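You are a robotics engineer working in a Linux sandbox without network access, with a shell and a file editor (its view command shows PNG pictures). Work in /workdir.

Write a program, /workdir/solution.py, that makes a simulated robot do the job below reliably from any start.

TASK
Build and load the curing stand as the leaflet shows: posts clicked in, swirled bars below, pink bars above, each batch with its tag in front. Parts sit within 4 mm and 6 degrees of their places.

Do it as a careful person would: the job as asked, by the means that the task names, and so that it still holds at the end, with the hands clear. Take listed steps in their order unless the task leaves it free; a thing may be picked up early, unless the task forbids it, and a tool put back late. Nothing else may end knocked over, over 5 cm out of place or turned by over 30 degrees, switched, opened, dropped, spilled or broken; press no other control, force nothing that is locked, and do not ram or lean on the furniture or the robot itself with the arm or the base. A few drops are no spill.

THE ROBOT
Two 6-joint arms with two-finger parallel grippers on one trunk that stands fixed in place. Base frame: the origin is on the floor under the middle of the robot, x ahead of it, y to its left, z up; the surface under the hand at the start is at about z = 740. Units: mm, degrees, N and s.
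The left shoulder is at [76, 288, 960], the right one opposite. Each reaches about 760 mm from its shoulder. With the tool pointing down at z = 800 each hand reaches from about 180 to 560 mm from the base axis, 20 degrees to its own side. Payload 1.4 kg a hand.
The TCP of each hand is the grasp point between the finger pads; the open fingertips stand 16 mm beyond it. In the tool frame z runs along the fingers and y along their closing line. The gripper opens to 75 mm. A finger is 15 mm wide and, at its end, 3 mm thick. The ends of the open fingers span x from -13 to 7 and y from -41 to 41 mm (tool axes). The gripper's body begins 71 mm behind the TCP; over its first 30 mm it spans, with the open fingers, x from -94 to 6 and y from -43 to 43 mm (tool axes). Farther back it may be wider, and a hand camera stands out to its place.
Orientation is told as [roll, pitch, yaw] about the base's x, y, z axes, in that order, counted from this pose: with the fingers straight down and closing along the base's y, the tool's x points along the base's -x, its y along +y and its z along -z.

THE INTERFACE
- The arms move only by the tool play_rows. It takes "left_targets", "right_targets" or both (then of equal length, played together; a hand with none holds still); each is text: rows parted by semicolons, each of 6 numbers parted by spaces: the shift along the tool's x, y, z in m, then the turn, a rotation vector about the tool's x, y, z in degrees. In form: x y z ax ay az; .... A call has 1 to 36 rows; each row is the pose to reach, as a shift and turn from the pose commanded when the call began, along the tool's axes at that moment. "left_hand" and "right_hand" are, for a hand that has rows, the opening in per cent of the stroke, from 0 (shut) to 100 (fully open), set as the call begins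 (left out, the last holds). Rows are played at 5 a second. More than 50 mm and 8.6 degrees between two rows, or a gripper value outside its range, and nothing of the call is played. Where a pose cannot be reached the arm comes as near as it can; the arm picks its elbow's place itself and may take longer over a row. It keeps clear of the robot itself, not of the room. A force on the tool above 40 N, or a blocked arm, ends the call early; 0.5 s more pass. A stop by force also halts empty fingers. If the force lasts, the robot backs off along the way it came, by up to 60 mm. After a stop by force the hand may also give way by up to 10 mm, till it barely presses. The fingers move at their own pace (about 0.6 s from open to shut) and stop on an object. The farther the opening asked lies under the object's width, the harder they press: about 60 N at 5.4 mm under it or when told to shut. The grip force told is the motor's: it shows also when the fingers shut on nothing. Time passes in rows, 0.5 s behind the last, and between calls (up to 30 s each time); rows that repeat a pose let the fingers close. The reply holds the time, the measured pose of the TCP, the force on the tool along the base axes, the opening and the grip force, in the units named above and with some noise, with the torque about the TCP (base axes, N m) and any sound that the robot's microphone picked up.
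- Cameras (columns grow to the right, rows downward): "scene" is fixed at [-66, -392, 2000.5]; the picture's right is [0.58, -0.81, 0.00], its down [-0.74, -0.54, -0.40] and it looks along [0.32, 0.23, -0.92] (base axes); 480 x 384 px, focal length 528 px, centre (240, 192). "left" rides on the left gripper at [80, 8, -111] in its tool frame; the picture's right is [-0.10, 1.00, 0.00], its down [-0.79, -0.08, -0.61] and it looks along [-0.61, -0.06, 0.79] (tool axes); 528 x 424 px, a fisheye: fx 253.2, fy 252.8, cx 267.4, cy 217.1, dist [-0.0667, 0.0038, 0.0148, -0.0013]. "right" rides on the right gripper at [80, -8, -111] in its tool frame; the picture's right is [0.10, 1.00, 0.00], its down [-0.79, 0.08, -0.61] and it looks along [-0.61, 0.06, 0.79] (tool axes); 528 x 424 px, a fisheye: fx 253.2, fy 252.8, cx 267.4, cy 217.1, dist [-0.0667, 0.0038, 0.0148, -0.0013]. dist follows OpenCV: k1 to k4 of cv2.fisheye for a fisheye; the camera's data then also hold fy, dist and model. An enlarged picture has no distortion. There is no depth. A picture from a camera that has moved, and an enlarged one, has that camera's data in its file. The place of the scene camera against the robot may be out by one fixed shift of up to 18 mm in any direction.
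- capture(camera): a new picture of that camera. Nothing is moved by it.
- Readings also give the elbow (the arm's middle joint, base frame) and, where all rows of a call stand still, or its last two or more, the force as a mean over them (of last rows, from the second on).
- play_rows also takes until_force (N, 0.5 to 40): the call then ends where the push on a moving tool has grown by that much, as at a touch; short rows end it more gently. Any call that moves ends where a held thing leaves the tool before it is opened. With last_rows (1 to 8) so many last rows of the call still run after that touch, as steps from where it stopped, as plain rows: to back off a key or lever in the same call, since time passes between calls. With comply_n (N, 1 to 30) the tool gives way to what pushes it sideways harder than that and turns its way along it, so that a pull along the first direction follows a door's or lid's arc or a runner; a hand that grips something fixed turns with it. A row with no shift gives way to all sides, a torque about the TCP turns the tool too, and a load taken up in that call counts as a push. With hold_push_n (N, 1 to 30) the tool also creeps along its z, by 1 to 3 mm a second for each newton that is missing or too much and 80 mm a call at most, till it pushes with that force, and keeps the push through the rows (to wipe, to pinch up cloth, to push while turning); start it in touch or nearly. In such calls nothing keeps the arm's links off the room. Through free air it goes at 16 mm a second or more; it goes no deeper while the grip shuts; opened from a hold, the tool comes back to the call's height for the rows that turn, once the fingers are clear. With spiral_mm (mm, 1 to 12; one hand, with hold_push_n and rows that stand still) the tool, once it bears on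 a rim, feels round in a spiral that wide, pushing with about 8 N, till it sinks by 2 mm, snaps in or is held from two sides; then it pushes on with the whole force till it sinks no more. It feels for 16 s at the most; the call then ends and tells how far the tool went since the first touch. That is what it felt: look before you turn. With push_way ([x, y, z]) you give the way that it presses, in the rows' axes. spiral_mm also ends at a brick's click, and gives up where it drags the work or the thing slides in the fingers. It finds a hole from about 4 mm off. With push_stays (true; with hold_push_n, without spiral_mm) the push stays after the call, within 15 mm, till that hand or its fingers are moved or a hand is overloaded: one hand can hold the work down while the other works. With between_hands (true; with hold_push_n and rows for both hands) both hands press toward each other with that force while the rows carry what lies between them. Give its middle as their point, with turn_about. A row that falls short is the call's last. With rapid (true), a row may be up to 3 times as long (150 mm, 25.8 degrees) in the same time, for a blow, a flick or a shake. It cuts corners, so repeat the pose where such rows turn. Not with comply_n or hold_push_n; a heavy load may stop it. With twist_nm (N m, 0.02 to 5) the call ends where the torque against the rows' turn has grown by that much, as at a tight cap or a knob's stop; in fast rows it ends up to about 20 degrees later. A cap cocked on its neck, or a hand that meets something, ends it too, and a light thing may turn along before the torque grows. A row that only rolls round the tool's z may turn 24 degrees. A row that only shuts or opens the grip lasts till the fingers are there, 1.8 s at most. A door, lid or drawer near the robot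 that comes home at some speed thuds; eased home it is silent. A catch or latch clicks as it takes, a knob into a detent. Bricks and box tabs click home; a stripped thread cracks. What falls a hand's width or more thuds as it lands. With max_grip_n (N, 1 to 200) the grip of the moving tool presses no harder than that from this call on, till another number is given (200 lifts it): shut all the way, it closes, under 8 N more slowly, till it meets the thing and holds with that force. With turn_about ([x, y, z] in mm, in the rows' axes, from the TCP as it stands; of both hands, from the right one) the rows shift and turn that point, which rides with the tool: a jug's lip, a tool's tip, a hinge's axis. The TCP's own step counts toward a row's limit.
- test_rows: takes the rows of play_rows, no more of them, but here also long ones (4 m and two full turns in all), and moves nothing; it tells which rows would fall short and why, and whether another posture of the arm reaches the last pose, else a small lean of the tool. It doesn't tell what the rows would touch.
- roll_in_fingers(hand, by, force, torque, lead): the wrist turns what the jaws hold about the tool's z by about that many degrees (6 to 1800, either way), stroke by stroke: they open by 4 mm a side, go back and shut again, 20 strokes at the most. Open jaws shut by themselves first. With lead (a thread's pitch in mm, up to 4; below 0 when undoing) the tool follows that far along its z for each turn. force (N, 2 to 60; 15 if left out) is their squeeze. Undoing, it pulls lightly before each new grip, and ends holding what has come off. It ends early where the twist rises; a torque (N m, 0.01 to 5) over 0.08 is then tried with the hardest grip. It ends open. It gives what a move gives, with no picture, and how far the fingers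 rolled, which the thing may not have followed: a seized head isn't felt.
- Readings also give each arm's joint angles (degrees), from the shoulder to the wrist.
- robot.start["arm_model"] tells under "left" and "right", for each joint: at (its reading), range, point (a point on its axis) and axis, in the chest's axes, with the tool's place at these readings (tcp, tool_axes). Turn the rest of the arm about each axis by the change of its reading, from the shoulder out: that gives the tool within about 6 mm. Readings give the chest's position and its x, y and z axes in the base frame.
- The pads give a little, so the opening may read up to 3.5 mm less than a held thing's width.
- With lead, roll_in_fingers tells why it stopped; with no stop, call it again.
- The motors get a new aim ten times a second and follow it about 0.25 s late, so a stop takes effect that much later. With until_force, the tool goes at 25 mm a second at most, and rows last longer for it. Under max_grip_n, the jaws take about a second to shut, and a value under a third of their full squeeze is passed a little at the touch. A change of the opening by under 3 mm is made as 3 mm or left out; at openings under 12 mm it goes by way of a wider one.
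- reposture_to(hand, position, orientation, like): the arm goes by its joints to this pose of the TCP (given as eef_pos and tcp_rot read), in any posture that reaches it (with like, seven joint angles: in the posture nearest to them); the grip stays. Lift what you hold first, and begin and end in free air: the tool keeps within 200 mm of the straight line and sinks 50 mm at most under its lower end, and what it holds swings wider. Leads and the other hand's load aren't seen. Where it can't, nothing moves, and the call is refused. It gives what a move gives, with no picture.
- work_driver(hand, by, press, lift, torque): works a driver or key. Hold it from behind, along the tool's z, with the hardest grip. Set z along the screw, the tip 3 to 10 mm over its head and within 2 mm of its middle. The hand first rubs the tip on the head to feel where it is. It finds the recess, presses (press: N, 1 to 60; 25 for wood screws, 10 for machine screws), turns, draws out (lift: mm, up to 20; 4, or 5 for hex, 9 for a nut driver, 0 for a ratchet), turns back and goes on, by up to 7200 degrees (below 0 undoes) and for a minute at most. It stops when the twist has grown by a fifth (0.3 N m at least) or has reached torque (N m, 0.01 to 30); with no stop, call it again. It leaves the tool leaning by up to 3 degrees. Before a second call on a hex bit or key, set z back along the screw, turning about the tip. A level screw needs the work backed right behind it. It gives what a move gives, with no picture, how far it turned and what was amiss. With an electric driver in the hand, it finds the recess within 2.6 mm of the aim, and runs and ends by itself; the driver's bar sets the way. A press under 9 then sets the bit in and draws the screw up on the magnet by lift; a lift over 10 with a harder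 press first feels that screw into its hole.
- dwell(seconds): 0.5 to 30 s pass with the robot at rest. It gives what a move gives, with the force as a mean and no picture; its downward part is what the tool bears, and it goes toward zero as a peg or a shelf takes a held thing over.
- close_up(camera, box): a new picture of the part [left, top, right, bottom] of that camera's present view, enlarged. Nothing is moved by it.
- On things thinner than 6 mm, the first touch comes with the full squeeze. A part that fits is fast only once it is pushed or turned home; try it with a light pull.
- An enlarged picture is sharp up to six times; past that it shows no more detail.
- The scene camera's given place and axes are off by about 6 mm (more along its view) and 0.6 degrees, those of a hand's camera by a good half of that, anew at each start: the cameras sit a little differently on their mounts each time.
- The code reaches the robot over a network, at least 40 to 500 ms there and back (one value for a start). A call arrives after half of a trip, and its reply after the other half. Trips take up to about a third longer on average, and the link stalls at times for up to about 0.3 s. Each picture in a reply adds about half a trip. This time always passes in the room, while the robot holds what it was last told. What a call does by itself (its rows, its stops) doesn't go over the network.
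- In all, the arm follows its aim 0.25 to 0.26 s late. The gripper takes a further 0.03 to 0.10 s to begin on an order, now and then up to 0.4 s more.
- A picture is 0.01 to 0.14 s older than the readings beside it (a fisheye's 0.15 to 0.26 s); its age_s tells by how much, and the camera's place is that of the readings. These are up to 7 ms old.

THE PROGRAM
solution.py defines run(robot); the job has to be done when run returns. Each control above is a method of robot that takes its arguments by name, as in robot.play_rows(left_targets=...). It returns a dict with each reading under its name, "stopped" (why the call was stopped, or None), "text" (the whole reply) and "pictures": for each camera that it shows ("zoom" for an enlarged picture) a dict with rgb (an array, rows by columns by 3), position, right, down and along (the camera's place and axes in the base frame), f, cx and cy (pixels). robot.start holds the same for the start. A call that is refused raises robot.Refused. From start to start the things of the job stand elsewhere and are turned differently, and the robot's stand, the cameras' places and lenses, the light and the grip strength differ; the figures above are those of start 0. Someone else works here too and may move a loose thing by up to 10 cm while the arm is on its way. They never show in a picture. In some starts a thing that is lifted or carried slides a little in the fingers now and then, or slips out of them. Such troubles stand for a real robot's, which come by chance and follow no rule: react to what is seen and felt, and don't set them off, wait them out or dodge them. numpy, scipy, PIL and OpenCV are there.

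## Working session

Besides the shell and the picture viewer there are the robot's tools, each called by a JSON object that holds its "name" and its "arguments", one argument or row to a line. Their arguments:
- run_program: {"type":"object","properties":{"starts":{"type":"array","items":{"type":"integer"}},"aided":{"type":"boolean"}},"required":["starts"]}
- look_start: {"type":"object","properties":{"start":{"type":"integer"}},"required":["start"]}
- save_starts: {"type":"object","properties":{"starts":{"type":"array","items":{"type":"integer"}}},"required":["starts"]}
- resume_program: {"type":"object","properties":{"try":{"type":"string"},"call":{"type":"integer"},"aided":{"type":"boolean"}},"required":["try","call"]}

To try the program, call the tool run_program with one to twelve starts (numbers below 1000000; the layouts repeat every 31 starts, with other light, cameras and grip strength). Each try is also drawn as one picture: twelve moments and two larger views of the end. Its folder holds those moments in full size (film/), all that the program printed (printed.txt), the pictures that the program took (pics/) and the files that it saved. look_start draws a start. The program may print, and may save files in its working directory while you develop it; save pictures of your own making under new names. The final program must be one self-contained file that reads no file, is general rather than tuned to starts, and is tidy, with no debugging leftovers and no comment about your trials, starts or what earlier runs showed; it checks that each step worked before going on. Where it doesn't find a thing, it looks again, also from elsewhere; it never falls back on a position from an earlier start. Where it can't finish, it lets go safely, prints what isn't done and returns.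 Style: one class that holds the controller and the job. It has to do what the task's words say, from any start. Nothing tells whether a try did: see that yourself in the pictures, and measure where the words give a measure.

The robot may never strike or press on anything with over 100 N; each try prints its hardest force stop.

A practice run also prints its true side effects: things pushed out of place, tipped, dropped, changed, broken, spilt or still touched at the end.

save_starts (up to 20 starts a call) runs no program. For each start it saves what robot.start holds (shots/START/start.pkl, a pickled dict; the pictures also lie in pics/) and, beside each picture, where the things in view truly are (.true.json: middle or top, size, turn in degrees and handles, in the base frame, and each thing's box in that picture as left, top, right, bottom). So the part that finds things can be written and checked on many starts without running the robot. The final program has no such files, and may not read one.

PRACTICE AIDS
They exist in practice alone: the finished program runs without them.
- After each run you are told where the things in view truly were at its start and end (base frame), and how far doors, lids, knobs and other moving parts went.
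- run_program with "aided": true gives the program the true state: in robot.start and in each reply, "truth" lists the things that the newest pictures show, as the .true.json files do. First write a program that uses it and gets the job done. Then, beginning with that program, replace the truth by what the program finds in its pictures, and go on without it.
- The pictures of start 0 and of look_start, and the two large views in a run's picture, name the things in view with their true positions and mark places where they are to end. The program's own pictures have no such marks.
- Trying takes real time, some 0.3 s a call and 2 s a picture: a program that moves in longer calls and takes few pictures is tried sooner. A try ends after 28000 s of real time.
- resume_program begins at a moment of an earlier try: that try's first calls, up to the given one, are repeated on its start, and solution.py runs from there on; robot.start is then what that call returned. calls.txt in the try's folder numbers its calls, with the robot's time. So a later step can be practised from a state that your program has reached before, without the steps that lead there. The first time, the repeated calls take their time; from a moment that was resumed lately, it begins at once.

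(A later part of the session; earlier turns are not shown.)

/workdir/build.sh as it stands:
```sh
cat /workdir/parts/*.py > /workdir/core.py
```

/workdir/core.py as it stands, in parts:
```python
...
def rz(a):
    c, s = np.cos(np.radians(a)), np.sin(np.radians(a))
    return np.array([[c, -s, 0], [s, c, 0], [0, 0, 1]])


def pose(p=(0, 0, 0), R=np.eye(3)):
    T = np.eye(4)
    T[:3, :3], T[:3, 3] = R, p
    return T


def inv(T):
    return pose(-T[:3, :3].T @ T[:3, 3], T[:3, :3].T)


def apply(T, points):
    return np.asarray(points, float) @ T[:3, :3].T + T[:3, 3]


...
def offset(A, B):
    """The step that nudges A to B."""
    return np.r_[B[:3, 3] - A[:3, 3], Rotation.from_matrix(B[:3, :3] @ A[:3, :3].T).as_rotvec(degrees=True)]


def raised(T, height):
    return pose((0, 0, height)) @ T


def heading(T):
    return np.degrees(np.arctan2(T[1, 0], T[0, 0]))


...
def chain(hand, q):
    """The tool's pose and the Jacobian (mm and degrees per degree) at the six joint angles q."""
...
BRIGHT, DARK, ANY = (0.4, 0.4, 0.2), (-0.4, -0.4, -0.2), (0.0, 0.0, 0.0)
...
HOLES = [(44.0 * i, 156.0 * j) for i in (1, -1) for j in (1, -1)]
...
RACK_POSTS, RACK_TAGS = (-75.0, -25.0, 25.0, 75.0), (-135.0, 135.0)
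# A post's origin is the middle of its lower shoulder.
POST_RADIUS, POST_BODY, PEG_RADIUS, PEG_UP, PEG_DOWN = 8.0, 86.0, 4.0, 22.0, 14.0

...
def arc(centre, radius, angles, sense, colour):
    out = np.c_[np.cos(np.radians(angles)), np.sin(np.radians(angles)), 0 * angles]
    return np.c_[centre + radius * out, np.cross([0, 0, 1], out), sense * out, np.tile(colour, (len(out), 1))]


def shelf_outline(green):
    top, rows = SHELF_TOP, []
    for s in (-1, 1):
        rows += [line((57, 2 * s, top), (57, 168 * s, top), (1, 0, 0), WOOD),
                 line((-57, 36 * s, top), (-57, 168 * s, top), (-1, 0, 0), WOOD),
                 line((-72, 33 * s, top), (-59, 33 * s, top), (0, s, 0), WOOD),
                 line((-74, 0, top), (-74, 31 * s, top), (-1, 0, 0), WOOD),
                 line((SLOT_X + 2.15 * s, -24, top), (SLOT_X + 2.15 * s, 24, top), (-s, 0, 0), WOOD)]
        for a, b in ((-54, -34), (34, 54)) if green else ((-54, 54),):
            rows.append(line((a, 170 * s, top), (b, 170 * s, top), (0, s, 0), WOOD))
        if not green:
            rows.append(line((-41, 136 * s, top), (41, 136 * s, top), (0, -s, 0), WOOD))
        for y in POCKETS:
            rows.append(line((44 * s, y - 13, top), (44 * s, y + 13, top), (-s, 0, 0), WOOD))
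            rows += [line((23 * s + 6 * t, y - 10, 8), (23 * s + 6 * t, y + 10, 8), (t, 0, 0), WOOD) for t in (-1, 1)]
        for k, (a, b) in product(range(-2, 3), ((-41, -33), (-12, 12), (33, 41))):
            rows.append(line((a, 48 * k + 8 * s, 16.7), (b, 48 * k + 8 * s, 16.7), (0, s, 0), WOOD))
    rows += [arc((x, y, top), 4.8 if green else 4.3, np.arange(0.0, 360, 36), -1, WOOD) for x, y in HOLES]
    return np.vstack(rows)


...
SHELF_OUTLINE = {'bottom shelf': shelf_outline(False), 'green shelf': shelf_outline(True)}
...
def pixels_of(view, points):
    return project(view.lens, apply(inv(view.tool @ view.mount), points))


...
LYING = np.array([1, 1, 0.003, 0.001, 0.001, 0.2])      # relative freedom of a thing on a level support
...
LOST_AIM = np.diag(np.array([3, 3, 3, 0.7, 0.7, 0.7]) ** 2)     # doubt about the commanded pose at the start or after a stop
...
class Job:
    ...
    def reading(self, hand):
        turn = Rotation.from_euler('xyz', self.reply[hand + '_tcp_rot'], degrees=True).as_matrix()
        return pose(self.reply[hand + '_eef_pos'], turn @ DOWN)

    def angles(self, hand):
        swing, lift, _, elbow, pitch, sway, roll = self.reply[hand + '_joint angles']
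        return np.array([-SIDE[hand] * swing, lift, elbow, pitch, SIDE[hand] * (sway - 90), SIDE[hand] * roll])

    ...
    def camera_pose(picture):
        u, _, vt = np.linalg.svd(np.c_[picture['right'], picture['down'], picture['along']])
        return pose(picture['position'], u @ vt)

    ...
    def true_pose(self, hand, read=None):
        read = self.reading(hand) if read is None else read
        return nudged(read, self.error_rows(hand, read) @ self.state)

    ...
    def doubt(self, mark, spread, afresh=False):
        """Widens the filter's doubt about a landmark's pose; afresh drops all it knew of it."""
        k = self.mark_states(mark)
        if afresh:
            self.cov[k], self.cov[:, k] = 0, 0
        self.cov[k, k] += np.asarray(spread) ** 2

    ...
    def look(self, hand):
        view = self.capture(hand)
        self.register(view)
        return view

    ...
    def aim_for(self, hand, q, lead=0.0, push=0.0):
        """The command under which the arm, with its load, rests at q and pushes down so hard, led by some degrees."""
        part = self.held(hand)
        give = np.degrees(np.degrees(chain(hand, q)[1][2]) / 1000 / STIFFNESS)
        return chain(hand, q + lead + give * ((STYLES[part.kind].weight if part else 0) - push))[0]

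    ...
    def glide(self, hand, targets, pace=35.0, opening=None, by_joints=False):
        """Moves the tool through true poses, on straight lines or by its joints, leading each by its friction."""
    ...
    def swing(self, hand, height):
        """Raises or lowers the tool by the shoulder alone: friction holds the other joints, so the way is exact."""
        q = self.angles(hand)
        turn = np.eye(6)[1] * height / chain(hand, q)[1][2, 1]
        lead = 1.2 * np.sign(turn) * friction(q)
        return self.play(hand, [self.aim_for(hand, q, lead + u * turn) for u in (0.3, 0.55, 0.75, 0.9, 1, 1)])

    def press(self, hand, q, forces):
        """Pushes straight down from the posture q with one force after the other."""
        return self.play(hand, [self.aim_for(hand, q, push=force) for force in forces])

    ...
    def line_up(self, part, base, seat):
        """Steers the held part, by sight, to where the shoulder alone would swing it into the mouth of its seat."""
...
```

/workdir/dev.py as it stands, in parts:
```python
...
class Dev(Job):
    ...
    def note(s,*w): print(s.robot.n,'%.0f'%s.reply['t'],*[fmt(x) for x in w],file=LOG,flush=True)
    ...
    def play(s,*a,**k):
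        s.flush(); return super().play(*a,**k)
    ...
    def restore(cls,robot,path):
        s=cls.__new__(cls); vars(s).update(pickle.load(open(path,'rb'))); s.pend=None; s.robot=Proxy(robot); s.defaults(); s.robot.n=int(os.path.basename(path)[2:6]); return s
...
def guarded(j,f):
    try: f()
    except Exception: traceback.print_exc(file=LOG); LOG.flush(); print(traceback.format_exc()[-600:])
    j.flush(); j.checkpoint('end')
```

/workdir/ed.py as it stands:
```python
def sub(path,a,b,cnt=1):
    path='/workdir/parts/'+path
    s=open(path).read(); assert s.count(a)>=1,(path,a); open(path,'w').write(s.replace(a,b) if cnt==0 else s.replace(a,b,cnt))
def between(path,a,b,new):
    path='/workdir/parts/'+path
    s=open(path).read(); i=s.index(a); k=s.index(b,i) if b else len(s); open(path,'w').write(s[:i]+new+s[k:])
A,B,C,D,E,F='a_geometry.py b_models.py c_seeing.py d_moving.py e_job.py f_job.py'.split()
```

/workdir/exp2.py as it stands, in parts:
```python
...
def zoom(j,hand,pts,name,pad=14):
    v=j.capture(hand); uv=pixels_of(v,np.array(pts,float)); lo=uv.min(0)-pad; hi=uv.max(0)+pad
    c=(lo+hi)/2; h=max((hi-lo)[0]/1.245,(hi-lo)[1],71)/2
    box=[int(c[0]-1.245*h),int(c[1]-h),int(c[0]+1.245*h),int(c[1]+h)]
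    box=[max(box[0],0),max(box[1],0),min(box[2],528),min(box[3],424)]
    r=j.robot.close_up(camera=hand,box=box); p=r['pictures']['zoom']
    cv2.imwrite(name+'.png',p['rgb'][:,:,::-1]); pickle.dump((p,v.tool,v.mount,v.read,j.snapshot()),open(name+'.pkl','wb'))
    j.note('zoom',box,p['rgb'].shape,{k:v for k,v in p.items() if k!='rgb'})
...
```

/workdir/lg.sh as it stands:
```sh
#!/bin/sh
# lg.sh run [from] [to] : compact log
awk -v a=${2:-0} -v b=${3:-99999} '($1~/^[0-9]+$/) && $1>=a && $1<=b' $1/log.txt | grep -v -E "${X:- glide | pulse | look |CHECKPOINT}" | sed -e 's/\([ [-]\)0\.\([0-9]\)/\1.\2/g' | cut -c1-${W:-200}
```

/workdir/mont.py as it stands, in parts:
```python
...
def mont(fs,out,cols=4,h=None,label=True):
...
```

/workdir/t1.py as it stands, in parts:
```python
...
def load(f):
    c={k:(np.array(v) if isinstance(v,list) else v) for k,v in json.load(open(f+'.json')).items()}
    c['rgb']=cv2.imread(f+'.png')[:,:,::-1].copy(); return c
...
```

{"name": "resume_program", "arguments": {
  "try": "026_start2",
  "call": 531
}}

```text
start 2: the program ran to its end; ended at 962 s after 36 calls; force stops 0; side effects: cr post0 is still touched; picture: runs/028_start2/film.png
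truly, at the start (base frame, mm): bottom slatted shelf middle [415.0, -20.0, 748.0], turned -90.0 degrees; green-ended shelf middle [267.0, -7.0, 748.0], turned -90.0 degrees; swirled soap bar middle [199.0, 224.0, 770.0], turned -78.0 degrees; swirled soap bar middle [279.0, 245.0, 770.0], turned -85.0 degrees; swirled soap bar middle [339.0, 235.0, 770.0], turned -92.0 degrees; swirled soap bar middle [395.0, 262.0, 770.0], turned -81.0 degrees; swirled soap bar middle [450.0, 240.0, 770.0], turned -95.0 degrees; swirled soap bar middle [562.0, 241.0, 770.0], turned -77.0 degrees; batch tag middle [525.0, 100.0, 764.0], turned -87.0 degrees; rose clay soap bar middle [200.0, -275.0, 770.0], turned -95.0 degrees; rose clay soap bar middle [278.0, -255.0, 770.0], turned -85.0 degrees; rose clay soap bar middle [338.0, -300.0, 770.0], turned -92.0 degrees; rose clay soap bar middle [397.0, -304.0, 770.0], turned -86.0 degrees; rose clay soap bar middle [450.0, -297.0, 770.0], turned -87.0 degrees; rose clay soap bar middle [519.0, -273.0, 770.0], turned -93.0 degrees; batch tag middle [537.0, -170.0, 764.0], turned -87.0 degrees
truly, at the end (base frame, mm): bottom slatted shelf middle [434.0, -20.0, 748.0], turned -96.0 degrees; green-ended shelf middle [267.0, -7.0, 748.0], turned -90.0 degrees; swirled soap bar middle [433.0, -139.0, 778.0], turned -6.0 degrees; swirled soap bar middle [434.0, -92.0, 778.0], turned -6.0 degrees; swirled soap bar middle [442.0, -44.0, 778.0], turned -5.0 degrees; swirled soap bar middle [446.0, 2.0, 778.0], turned -6.0 degrees; swirled soap bar middle [448.0, 49.0, 778.0], turned 174.0 degrees; swirled soap bar middle [454.0, 99.0, 778.0], turned -6.0 degrees; batch tag middle [379.0, -15.0, 763.0], turned -96.0 degrees; rose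 clay soap bar middle [200.0, -275.0, 770.0], turned -95.0 degrees; rose clay soap bar middle [278.0, -255.0, 770.0], turned -85.0 degrees; rose clay soap bar middle [338.0, -300.0, 770.0], turned -92.0 degrees; rose clay soap bar middle [397.0, -304.0, 770.0], turned -86.0 degrees; rose clay soap bar middle [450.0, -297.0, 770.0], turned -87.0 degrees; rose clay soap bar middle [519.0, -273.0, 770.0], turned -93.0 degrees; batch tag middle [285.0, -384.0, 758.0], turned -180.0 degrees
```

```bash
cd /workdir && X=' pulse ' W=420 sh lg.sh runs/028_start2 | grep -v glide; grep -v '^[0-9]' runs/028_start2/log.txt | cut -c1-600; python3 mont.py 2>/dev/null; cat mont.py
```

```text
531 888 plan post 6 left turn -32.48 -22.68 tilt 22.00 lean 0 at [.00 .00 68.0] open 32 spare 5
536 906 look left [507.0 35.3 889.4] jump [1.36 -.29 1.79 -.19 -.32 .33] b1.00 r0.98
536 906 follow post 6 [-.00 -.91 -.04 .39 .48 -.00] .75
537 909 trim left 1.2x .8y [.92 1.11 -.50 -.18 -.60 .22] st [.08 .20 -.09 -.27 .12 -.03]
541 915 trim left 1.9y 2.0x* 2.3y* .6x [.57 .27 -.49 -.12 .05 .10] st [.10 .20 -.25 -.25 -.03 -.00]
541 915 at grasp [.56 .25 -.49 -.12 .05 .11]
542 917 closed 14.80 59.00
544 919 look left [508.7 34.3 851.2] jump [-.98 .70 -.21 .12 .08 .10] r0.98
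544 919 grip post [-1.24 .13 1.12 -.39 .21 .16] .80
546 919 zoom [215.0 96.0 303.0 167.0] [528.0 528.0 3.0] p[423.5 99.5 925.9] r[.57 .82 .06] d[.36 -.32 .88] a[.73 -.48 -.48] f1354.10 c315.90 c765.80 a0.18
548 924 look left [444.5 139.7 852.1] jump [-1.22 -.62 .30 .06 -.01 -.38] b1.00 g1.00 r0.97
548 924 grip post [.02 .08 .05 -.09 .22 .04] .84
548 924 miss [3.8 -3.2 -5.3 -.12 -.14 .11]
550 928 trim left 12.6x* 1.5x .7y [-.05 -.07 -.17 .21 .11 .04] st [.05 .16 -.25 -.19 -.01 .03]
551 928 look left [446.4 138.4 847.0] jump [.61 .88 .47 -.12 -.03 .10] b1.00 g1.00 r0.95
551 928 grip post [-.07 -.00 .17 -.02 .28 .01] .85
551 928 miss [-.45 -1.25 -.07 -.24 -.34 -.12]
555 934 trim left 4.2y 1.0y 1.0y 1.1y 1.0y [.78 .25 .36 -.06 .57 .45] st [.05 .16 -.25 -.20 .10 -.05]
556 934 look left [446.1 137.7 847.2] jump [.03 .02 .04 -.03 -.00 -.01] b0.99 g1.00 r0.95
556 934 grip post [.08 -.04 .13 .00 .28 -.00] .84
556 934 miss [.15 -.28 -.07 -.02 -.84 -.43]
558 934 zoom [215.0 92.0 303.0 163.0] [528.0 528.0 3.0] p[352.1 189.8 917.0] r[.44 .89 .04] d[.40 -.24 .89] a[.80 -.38 -.46] f1342.90 c315.50 c787.50 a0.18
558 934 CHECKPOINT lined
559 937 in [-.33 -.18 9.7 .12 1.07 .35]
561 937 zoom [215.0 92.0 303.0 163.0] [528.0 528.0 3.0] p[352.0 189.6 910.3] r[.45 .89 .04] d[.41 -.25 .88] a[.80 -.37 -.47] f1342.90 c315.50 c787.50 a0.19
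562 956 spiral [1.62 .83 -1.94 -.22 .99 .43] t: 956.1
564 956 zoom [215.0 92.0 303.0 163.0] [528.0 528.0 3.0] p[353.6 191.1 898.3] r[.44 .90 .04] d[.41 -.24 .88] a[.80 -.37 -.47] f1342.90 c315.50 c787.50 a0.16
565 961 push [47.0 -15.5 -8.9 -2.91 -6.7 -.09] t: 960.8
567 961 zoom [215.0 92.0 303.0 163.0] [528.0 528.0 3.0] p[382.2 182.2 873.4] r[.45 .89 .06] d[.28 -.20 .94] a[.85 -.40 -.34] f1342.90 c315.50 c787.50 a0.18
567 961 CHECKPOINT end
left_eef_pos: [461.4, 140.2, 830.1]
left_tcp_rot: [-0.1, -24.2, -21.3]
left_wrist_force: [-8.2, 1.7, 10.5]
left_mean force: [-2.2, 0.98, 10.25]
left_wrist_torque: [0.09, 0.17, 0.1]
left_opening: 14.8
left_grip_force: 58.5
left_joint angles: [21.7, 30.1, 0.0, 102.3, 23.4, 90.1, 0.4]
left_elbow: [202.0, 243.8, 1187.9]
right_eef_pos: [322.0, -421.2, 965.4]
right_tcp_rot: [2.2, -3.2, 4.2]
right_wrist_force: [-2.1, 1.5, -0.6]
right_mean force: [-3.52, 2.36, -1.33]
right_wrist_torque: [-0.05, -0.02, -0.06]
right_opening: 58.5
right_grip_force: 0.0
right_joint angles: [-22.8, 10.5, 0.0, 95.9, 71.8, 86.6, -27.1]
right_elbow: [123.2, -326.0, 1220.0]
left joints allow a turn about the tool's z of: [120.0, -120.0]
the left tool went since the first touch: [-0.1, 0.2, -0.2]
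chest position: [-0.3, -0.1, 959.9]
chest axes: [[1.0, 0.0, 0.0002], [0.0, 1.0, 0.0], [-0.0002, 0.0, 1.0]]
left_eef_pos: [497.5, 127.6, 822.9]
left_tcp_rot: [0.4, -32.4, -22.0]
left_wrist_force: [-9.1, 3.6, 26.0]
left_mean force: [-7.82, 2.08, 22.25]
left_wrist_torque: [0.23, 0.36, 0.01]
left_opening: 14.4
left_grip_force: 59.2
left_joint angles: [21.6, 32.9, 0.0, 102.4, 12.2, 90.2, -0.3]
left_elbow: [212.2, 240.1, 1181.9]
right_eef_pos: [322.1, -421.3, 965.4]
right_tcp_rot: [2.2, -3.2, 4.2]
right_wrist_force: [-2.3, 1.4, -0.1]
right_mean force: [-2.65, 1.89, -0.8]
right_wrist_torque: [-0.09, -0.01, -0.09]
right_opening: 58.5
right_grip_force: 0.1
right_joint angles: [-22.9, 10.6, 0.0, 95.8, 71.8, 86.6, -27.1]
right_elbow: [123.0, -327.1, 1220.0]
left joints allow a turn about the tool's z of: [120.0, -120.0]
chest position: [-0.8, 0.0, 960.0]
chest axes: [[1.0, 0.0, 0.0007], [0.0, 1.0, 0.0001], [-0.0007, -0.0001, 1.0]]
heard: snap
import cv2, numpy as np, glob, sys
def mont(fs,out,cols=4,h=None,label=True):
    ims=[cv2.imread(f) if isinstance(f,str) else f for f in fs]
    H=h or max(i.shape[0] for i in ims)
    ims=[cv2.resize(i,(int(i.shape[1]*H/i.shape[0]),H),interpolation=cv2.INTER_CUBIC if H>i.shape[0] else cv2.INTER_AREA) for i in ims]
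    W=max(i.shape[1] for i in ims)
    rows=(len(ims)+cols-1)//cols
    o=np.zeros((rows*H,min(cols,len(ims))*W,3),np.uint8)
    for k,i in enumerate(ims):
        i=i.copy()
        if label and isinstance(fs[k],str): cv2.putText(i,fs[k].split('/')[-1][:-4],(4,16),0,0.5,(0,255,255),1)
        o[k//cols*H:k//cols*H+H,k%cols*W:k%cols*W+i.shape[1]]=i
    cv2.imwrite(out,o)
if __name__=='__main__':
    out=sys.argv[1]; cols=int(sys.argv[2]); h=int(sys.argv[3])
    mont(sys.argv[4:],out,cols,h or None)
```

```bash
cd /workdir && python3 mont.py v/m.jpg 3 500 runs/028_start2/z[1-5].png; grep -n 'heard' -r runs/*/log.txt | head
```

```text
runs/028_start2/log.txt:87:heard: snap
```

View /workdir/v/m.jpg

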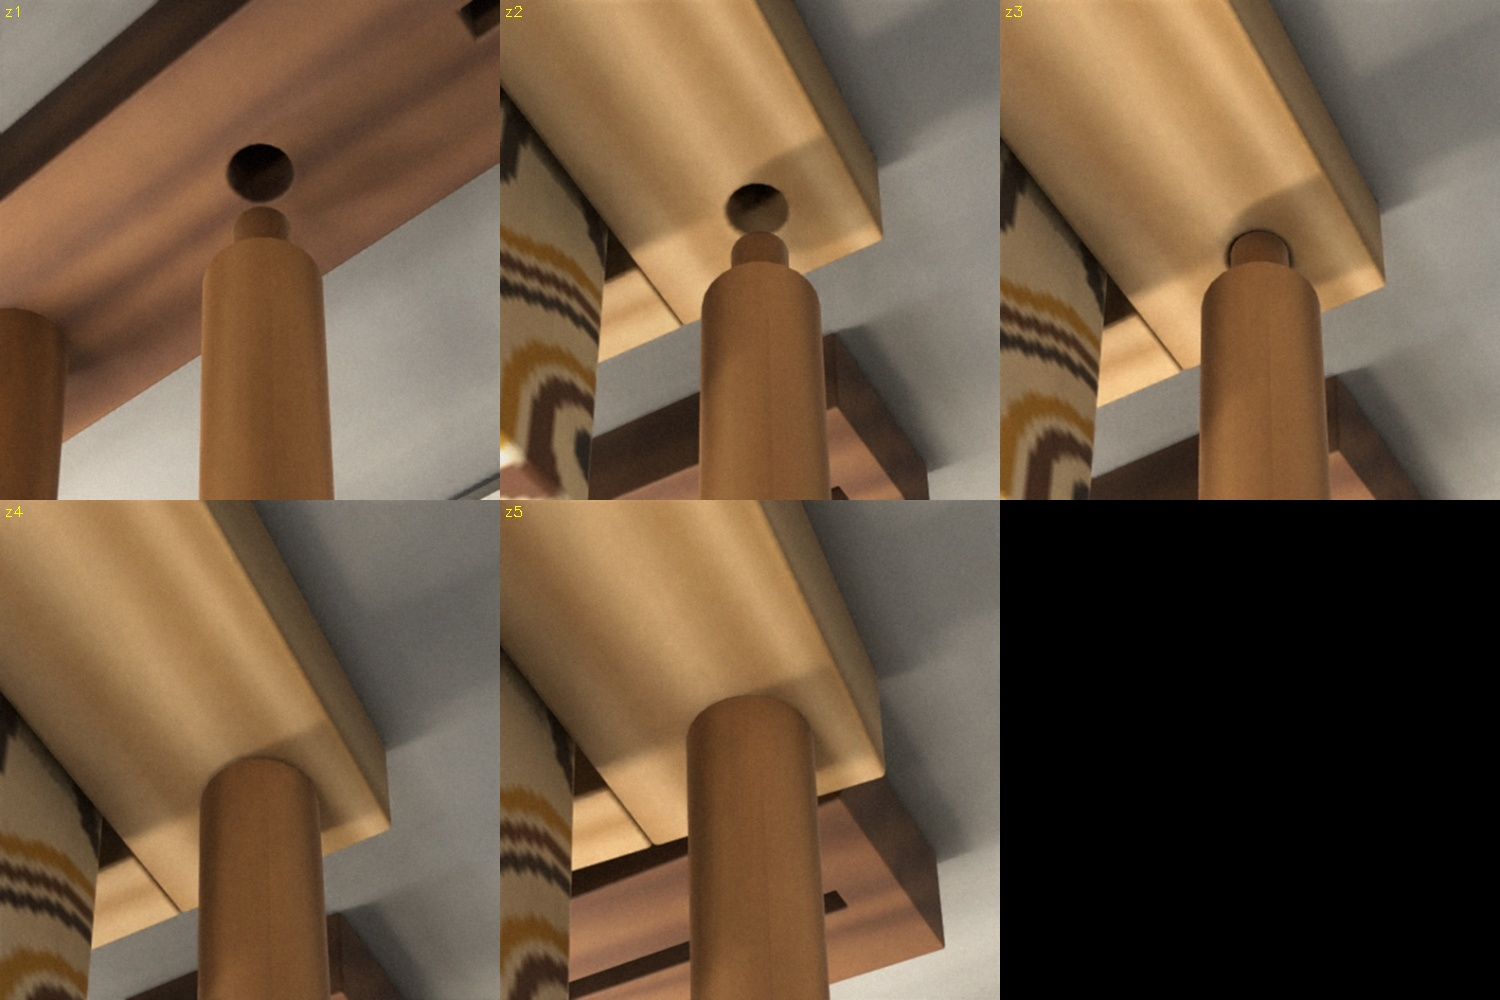

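```bash
cd /workdir && cat > z1.py <<'EOF'
import pickle,sys,numpy as np,cv2
from core import *
import mont
ims=[]
for n in (1,2,3,4):
    p,tool,mount,read,snap=pickle.load(open(f'runs/028_start2/z{n}.pkl','rb'))
    j=Job.__new__(Job); vars(j).update(snap)
    part=[q for q in j.parts if q.hand][0]; hand=part.hand
    zm=mount@inv(read@j.nominal_mount[hand])@Job.camera_pose(p)
    v=Bag(tool=tool,mount=zm,lens={k:x for k,x in p.items() if k!='rgb'})
    im=cv2.resize(p['rgb'][:,:,::-1],None,fx=2,fy=2,interpolation=cv2.INTER_CUBIC).copy()
    T=tool@part.grip
    def dots(P,c):
        for u in pixels_of(v,P): cv2.circle(im,tuple(int(x) for x in (u+.5)*2),1,c,-1)
    a=np.arange(0.,360,8)
    dots(apply(T,arc((0,0,0),8,a,1,ANY)[:,:3]),(255,255,0))
    for z,c in ((-10,(0,255,0)),(-12,(255,0,255)),(-14,(0,0,255))): dots(apply(T,arc((0,0,z),4,a,1,ANY)[:,:3]),c)
    for x,y in HOLES: dots(apply(j.bottom.T,arc((x,y,17),4.3,a,1,ANY)[:,:3]),(255,255,255))
    dots(apply(j.bottom.T,SHELF_OUTLINE['bottom shelf'][:,:3]),(255,0,0))
    for y in RACK_POSTS: dots(apply(j.rack.T,arc((0,y,9),4.5,a,1,ANY)[:,:3]),(255,255,255))
    ims.append(im[260:760,330:830])
mont.mont(ims,'v/m.jpg',2,700)
EOF
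python3 z1.py
```

```text
(no output)
```

View /workdir/v/m.jpg

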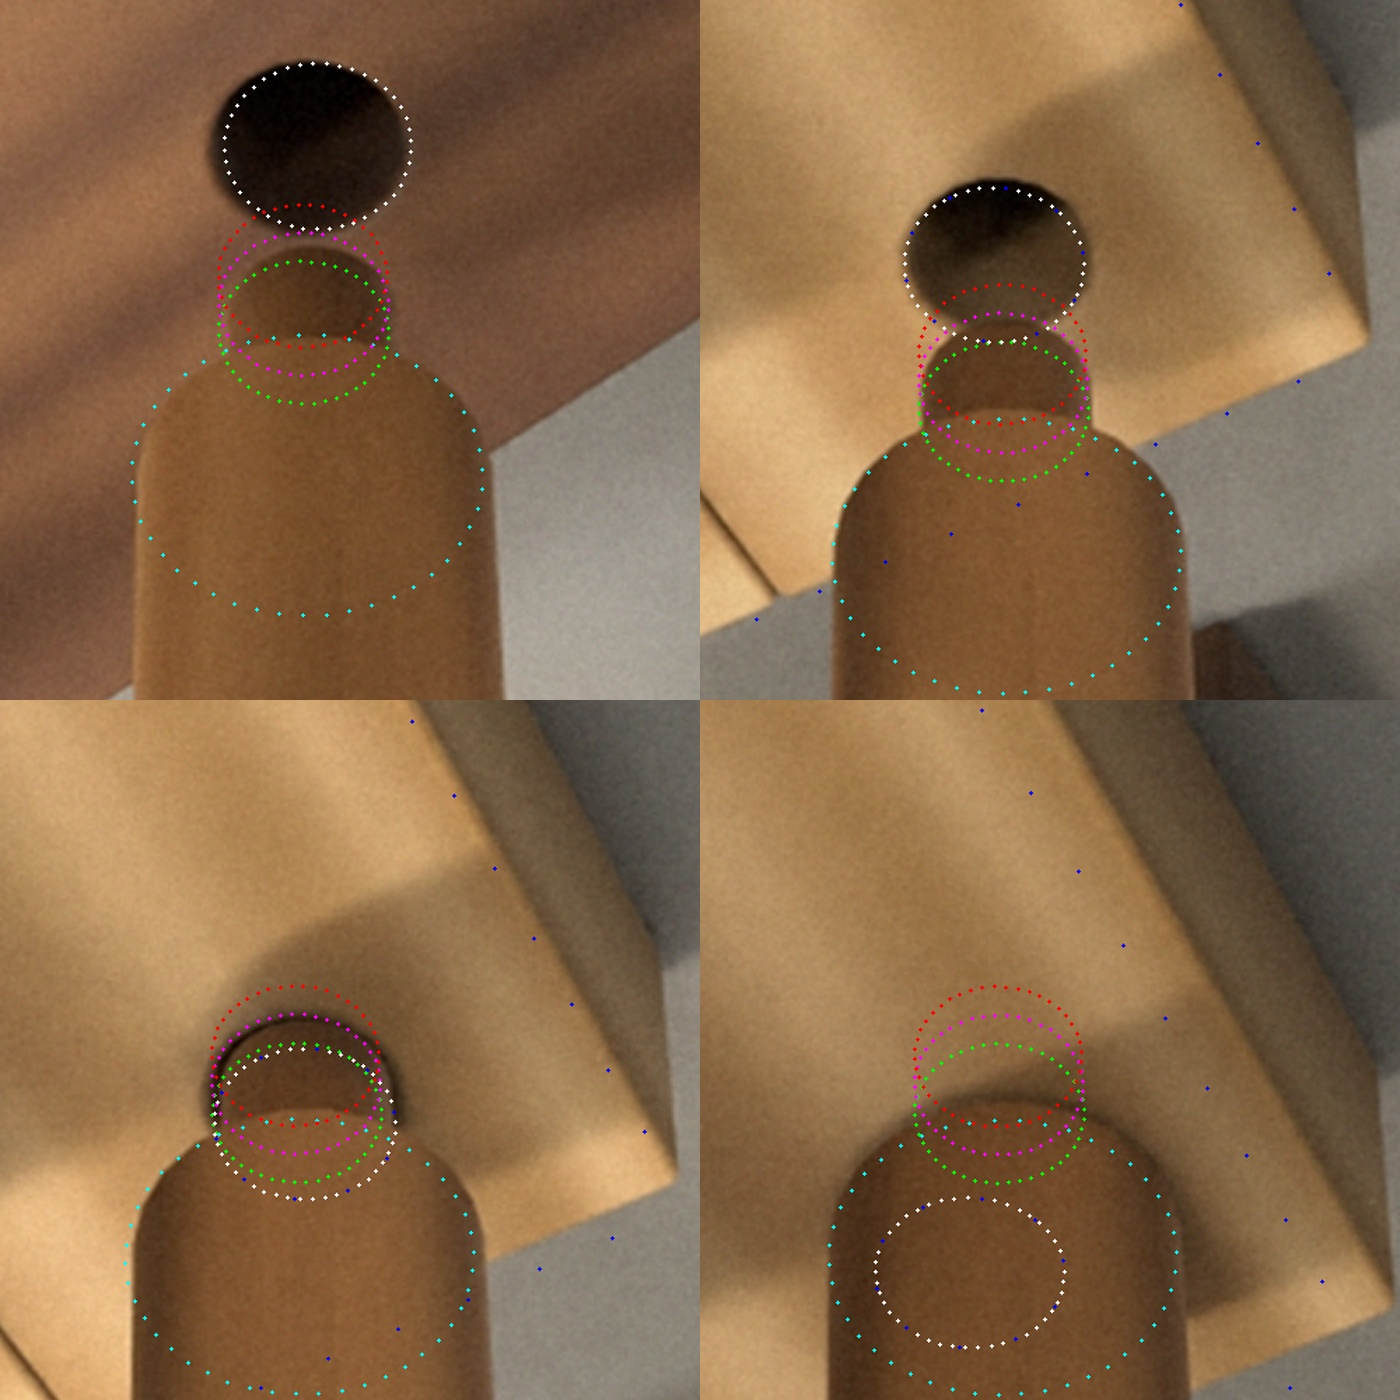

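```bash
cd /workdir
python3 - <<'EOF'
from ed import *
sub(B,'8.0, 86.0, 4.0, 22.0, 14.0','8.0, 86.0, 4.0, 22.0, 11.0')
sub(B,'4.8 if green else 4.3','4.8 if green else 4.4')
EOF
sh build.sh; cat > exp3.py <<'EOF'
import sys; sys.path.insert(0,'/workdir')
from dev import *
from exp2 import zoom
def run(robot):
    j=Dev.restore(robot,'/workdir/runs/028_start2/ck0558_lined.pkl')
    def f():
        part=[p for p in j.parts if p.hand][0]; hand=part.hand; base=j.bottom; seat=pose((44,156,17),rz(-22.68))
        q0=j.angles(hand); j.look(hand); v0=j.look(hand); rel0=inv(j.bottom.T)@v0.tool; r0=j.reading(hand)
        for k,a in ((1,.9),(1,-.9),(2,.6),(2,-.6),(3,.5),(3,-.5),(4,.45),(4,-.45),(0,.3),(0,-.3),(0,0)):
            j.play(hand,[j.aim_for(hand,q0,a*np.eye(6)[k])]*3); j.look(hand); v=j.look(hand); J=chain(hand,q0)[1]
            seen=offset(j.bottom.T@rel0,v.tool); rd=offset(r0,j.reading(hand))
            j.note('DB',k+1,a,'read',np.linalg.solve(J,rd),rd[:3],'seen',seen,j.reply[hand+'_wrist_force'])
        miss=lambda: offset(base.T@seat,j.true_pose(hand)@part.grip)
        for n,d in enumerate(((1.5,0),(0,1.5),(-1.2,-1.2))):
            s2=pose((*d,0))@seat
            j.line_up(part,base,s2)
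            j.swing(hand,7-miss()[2]); j.note('in',miss(),j.reply[hand+'_wrist_force'])
            zoom(j,hand,apply(j.true_pose(hand)@part.grip,[(0,0,-20),(0,0,6)]),'z%da'%n)
            way=j.true_pose(hand)[:3,:3].T@[0,0,-1]; r0=j.reading(hand)
            r=j.robot.play_rows(**{hand+'_targets':'0 0 0 0 0 0;0 0 0 0 0 0'},hold_push_n=8,spiral_mm=4,push_way=[float(x) for x in way]); j.reply=r
            j.note('spiral',miss(),r['stopped'],r[hand+'_wrist_force'],[l for l in r['text'].split('\n') if 'touch' in l or 'heard' in l or 'spiral' in l])
            zoom(j,hand,apply(j.true_pose(hand)@part.grip,[(0,0,-20),(0,0,6)]),'z%db'%n)
            j.aim[hand]=j.reading(hand); j.aim_doubt[hand]=4*LOST_AIM
            j.glide(hand,[raised(j.true_pose(hand),40-miss()[2])],10); j.note('up',miss())
            j.doubt(j.bottom,3*LYING); j.look(hand); j.note('shelf',j.bottom.T[:2,3],heading(j.bottom.T))
    guarded(j,f)
EOF
cp exp3.py solution.py
```

```text
(no output)
```

{"name": "resume_program", "arguments": {
  "try": "028_start2",
  "call": 558
}}

```text
start 2: the program ran to its end; ended at 1233 s after 214 calls; force stops 0; side effects: cr post0 is still touched; picture: runs/029_start2/film.png
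truly, at the start (base frame, mm): bottom slatted shelf middle [415.0, -20.0, 748.0], turned -90.0 degrees; green-ended shelf middle [267.0, -7.0, 748.0], turned -90.0 degrees; swirled soap bar middle [199.0, 224.0, 770.0], turned -78.0 degrees; swirled soap bar middle [279.0, 245.0, 770.0], turned -85.0 degrees; swirled soap bar middle [339.0, 235.0, 770.0], turned -92.0 degrees; swirled soap bar middle [395.0, 262.0, 770.0], turned -81.0 degrees; swirled soap bar middle [450.0, 240.0, 770.0], turned -95.0 degrees; swirled soap bar middle [562.0, 241.0, 770.0], turned -77.0 degrees; batch tag middle [525.0, 100.0, 764.0], turned -87.0 degrees; rose clay soap bar middle [200.0, -275.0, 770.0], turned -95.0 degrees; rose clay soap bar middle [278.0, -255.0, 770.0], turned -85.0 degrees; rose clay soap bar middle [338.0, -300.0, 770.0], turned -92.0 degrees; rose clay soap bar middle [397.0, -304.0, 770.0], turned -86.0 degrees; rose clay soap bar middle [450.0, -297.0, 770.0], turned -87.0 degrees; rose clay soap bar middle [519.0, -273.0, 770.0], turned -93.0 degrees; batch tag middle [537.0, -170.0, 764.0], turned -87.0 degrees
truly, at the end (base frame, mm): bottom slatted shelf middle [413.0, -15.0, 748.0], turned -89.0 degrees; green-ended shelf middle [267.0, -7.0, 748.0], turned -90.0 degrees; swirled soap bar middle [424.0, -134.0, 778.0], turned 1.0 degrees; swirled soap bar middle [421.0, -86.0, 778.0], turned 0.0 degrees; swirled soap bar middle [423.0, -38.0, 778.0], turned 1.0 degrees; swirled soap bar middle [422.0, 8.0, 778.0], turned 0.0 degrees; swirled soap bar middle [419.0, 56.0, 778.0], turned -179.0 degrees; swirled soap bar middle [419.0, 105.0, 778.0], turned 0.0 degrees; batch tag middle [356.0, -16.0, 763.0], turned -89.0 degrees; rose clay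 soap bar middle [200.0, -275.0, 770.0], turned -95.0 degrees; rose clay soap bar middle [278.0, -255.0, 770.0], turned -85.0 degrees; rose clay soap bar middle [338.0, -300.0, 770.0], turned -92.0 degrees; rose clay soap bar middle [397.0, -304.0, 770.0], turned -86.0 degrees; rose clay soap bar middle [450.0, -297.0, 770.0], turned -87.0 degrees; rose clay soap bar middle [519.0, -273.0, 770.0], turned -93.0 degrees; batch tag middle [285.0, -384.0, 758.0], turned -180.0 degrees
```

```bash
cd /workdir && X=' pulse | glide | look | zoom | grip ' W=260 sh lg.sh runs/029_start2; python3 mont.py v/m.jpg 3 400 runs/029_start2/z?a.png runs/029_start2/z?b.png
```

```text
563 937 DB 2 .90 read [-.03 -.01 .04 -.03 -.03 -.06] [-.20 -.20 -.10] seen [.03 -.07 .02 .01 -.01 -.01] [-.80 .50 2.00]
566 940 DB 2 -.90 read [-.01 -.09 .02 -.03 -.04 -.08] [.10 -.20 .60] seen [.08 -.10 .24 .02 -.04 .00] [.80 .20 -2.20]
569 942 DB 3 .60 read [.02 -.10 .08 -.08 -.01 -.02] [.10 .10 .40] seen [.09 -.10 .21 .01 -.03 .01] [2.50 -.20 .10]
572 944 DB 3 -.60 read [.16 -.05 .00 -.06 -.12 -.05] [.60 .70 .40] seen [.28 -.09 .29 -.02 .00 .01] [-2.20 .00 -2.10]
575 947 DB 4 .50 read [-.05 -.05 -.04 -.01 -.02 -.05] [.20 -.50 .60] seen [.36 -.23 .61 .04 -.07 .00] [-.30 .70 -1.40]
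578 949 DB 4 -.50 read [-.06 -.03 -.08 .01 -.02 -.04] [.30 -.60 .60] seen [.45 -.27 .66 .02 -.07 .02] [.00 1.20 -.90]
581 952 DB 5 .45 read [-.03 -.01 -.13 .04 .07 -.06] [.60 -.20 .70] seen [.58 -.35 .81 .03 -.09 .00] [-1.80 .70 .10]
584 954 DB 5 -.45 read [-.09 -.07 -.02 -.11 -.00 -.01] [.40 -.90 .70] seen [.60 -.40 .78 -.01 -.14 .00] [-1.40 1.90 -1.00]
587 956 DB 1 .30 read [.21 -.08 -.02 -.10 -.14 -.10] [1.10 .90 .80] seen [.82 -.27 .89 -.04 -.08 .01] [-1.00 -1.10 -.60]
590 958 DB 1 -.30 read [-.15 -.02 -.11 -.06 .02 .05] [.50 -1.40 .80] seen [.82 -.47 1.02 .04 -.15 -.00] [-1.60 .80 -.40]
593 961 DB 1 0 read [.03 -.06 -.10 -.04 -.11 -.03] [.80 -.40 1.00] seen [.94 -.42 1.11 -.02 -.12 -.01] [-.90 .10 .40]
595 963 miss [2.50 -.57 -6.9 -.18 -1.24 -.42]
605 977 trim left 8.3x* 1.7x 2.3x 3.1x 2.2x 2.5y 2.5y 1.0z* 1.7y 2.7y .5p [.59 -.51 -.50 .42 .61 .04] st [.05 .25 -.20 -.02 .06 .03]
606 977 miss [.08 -.59 .15 -.43 -.94 -.06]
607 979 trim left 2.0y .8p [1.10 -.51 -.03 .26 1.01 .17] st [.05 .25 -.20 .00 .11 -.03]
608 979 miss [.16 -.23 .18 -.31 -1.12 -.23]
609 982 in [1.90 .36 11.5 .26 .98 .24] [-6.0 3.7 4.2]
612 1000 spiral [3.5 1.72 11.2 .12 .16 .12] None [-.60 -1.00 10.0] ['the left tool went since the first touch: [.0, -.3, -.1]']
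615 1003 up [-8.0 7.6 14.9 .87 2.75 .30]
616 1003 shelf [408.8 -21.1] -.02
618 1006 miss [11.8 -5.5 2.67 -.52 -1.98 -.16]
632 1026 trim left 39.2x* 12.8x* 14.5x* 13.8x* 12.9x* 12.5x* 13.6x* 38.1x* 36.9x* 37.0x* 36.3x* 36.8x* 36.5x* 36.0x* [7.4 -2.03 -2.30 -.68 -1.95 .13] st [.34 .60 -.19 .60 .39 -.03]
633 1026 miss [-8.3 2.22 4.1 .26 .51 -.08]
647 1045 trim left 27.7x* 12.1x* 13.1x* 13.6x* 12.1x* 12.9x* 12.4x* 12.1x* 9.5x* 8.9x* 7.8x* 7.6x* 7.5x* 5.1x* [.08 .56 -3.9 .04 .23 -.02] st [.31 .60 -.26 .60 .39 -.03]
648 1045 miss [-.71 -.32 3.9 -.25 -.71 -.00]
662 1065 trim left 2.4x* 4.3x* 2.8y* 3.9y* 1.5z* 2.4y* 2.1y* 3.8y* 1.1x* 1.1z* 1.1z* 1.5x* 1.7x* 1.4x* [-.98 .65 -2.58 .14 .43 -.10] st [.36 .60 -.35 .44 .39 -.03]
663 1065 miss [1.32 -.16 2.34 -.27 -.73 .13]
670 1075 trim left 4.4x 4.1x 4.1x* 3.2y* 2.3y* 2.3x* 2.5y .9x [-.29 -.49 .19 .41 -.09 -.29] st [.36 .49 -.37 .10 .36 -.09]
671 1075 miss [-.05 -1.00 -.18 -.59 -.35 .25]
677 1084 trim left 3.3y 2.8y 2.2y 1.7y 1.2x 1.1x .8x [.94 -.13 .17 .06 .46 -.34] st [.36 .49 -.37 .17 .15 .05]
678 1084 miss [.11 .62 -.13 -.23 -.72 .37]
679 1085 trim left 2.1y 1.0y [.90 -.31 -.03 .52 .71 -.53] st [.36 .49 -.37 .15 .15 -.05]
680 1085 miss [.16 -.15 .46 -.66 -1.00 .56]
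681 1088 in [-.17 1.21 10.7 .63 .94 -.57] [-3.0 .50 6.5]
684 1106 spiral [2.34 -2.46 10.2 -.68 -2.41 -.52] None [2.50 -.20 10.1] ['the left tool went since the first touch: [-.3, -.3, -.4]']
687 1109 up [-22.5 8.5 12.5 1.49 2.70 -.42]
688 1109 shelf [408.8 -21.9] -.06
690 1112 miss [23.9 -12.0 6.9 -2.47 -5.0 .16]
704 1132 trim left 79.8x* 62.1x* 60.7x* 60.0x* 58.6x* 59.1x* 58.5x* 58.1x* 55.2x* 15.8x* 14.6x* 14.3x* 30.0x* 22.9x* [3.3 -.01 -5.6 -.56 -1.23 .10] st [.39 .60 .58 .60 .50 .06]
705 1132 miss [-3.2 1.44 6.4 .19 -.29 .07]
719 1151 trim left 10.5x* 10.4x* 10.2x* 9.2x* 9.1x* 9.1x* 9.6x* 8.2x* 8.0x* 6.1x* 5.6x* 7.4y* 3.6x* 3.9y* [-1.63 .93 -5.8 .19 .78 .14] st [.28 .60 .50 .52 .60 .50]
720 1151 miss [1.60 -1.45 5.2 -.23 -1.32 -.21]
734 1171 trim left 5.3x* 18.6y* 2.0z* 3.5y* 2.1y* 3.6y* 2.9y* 1.8z* 1.7x* 7.0x* 8.7x* 5.8x* 5.5y* 6.1x* [-.07 .85 -3.7 .08 .30 .07] st [.19 .60 .56 .36 .58 .56]
735 1171 miss [.13 .43 3.4 -.21 -.67 -.00]
749 1191 trim left 1.4y* 3.9x* 5.2x* 4.2x* 10.8y* 10.6x* 7.8x* 7.9x* 8.2x* 3.5y 6.8y 11.2y* 6.7y 10.3y* [-.73 -.11 -1.41 .29 .20 -.23] st [.28 .60 .25 .09 .27 .17]
750 1191 miss [.82 -.56 1.09 -.47 -.61 .21]
763 1209 trim left 2.7x 1.2x 2.4x 4.1y 1.3y 2.2x 2.1y 1.7x 1.1x 1.1x 3.2y 1.9x 1.6x .9y [-.00 -.38 -1.59 .31 .45 -.27] st [.28 .60 .25 .27 .08 .24]
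764 1209 miss [.12 .15 1.44 -.41 -.71 .23]
765 1212 in [-1.52 -1.84 9.9 .35 .57 -.23] [-3.4 1.20 7.0]
768 1229 spiral [2.88 -3.5 9.6 -1.03 -3.3 -.27] None [2.00 -1.70 10.7] ['the left tool went since the first touch: [-.1, -.5, -.5]']
771 1232 up [-20.1 6.0 11.8 .92 1.25 -.37]
772 1232 shelf [408.3 -21.8] .15
772 1232 CHECKPOINT end
```

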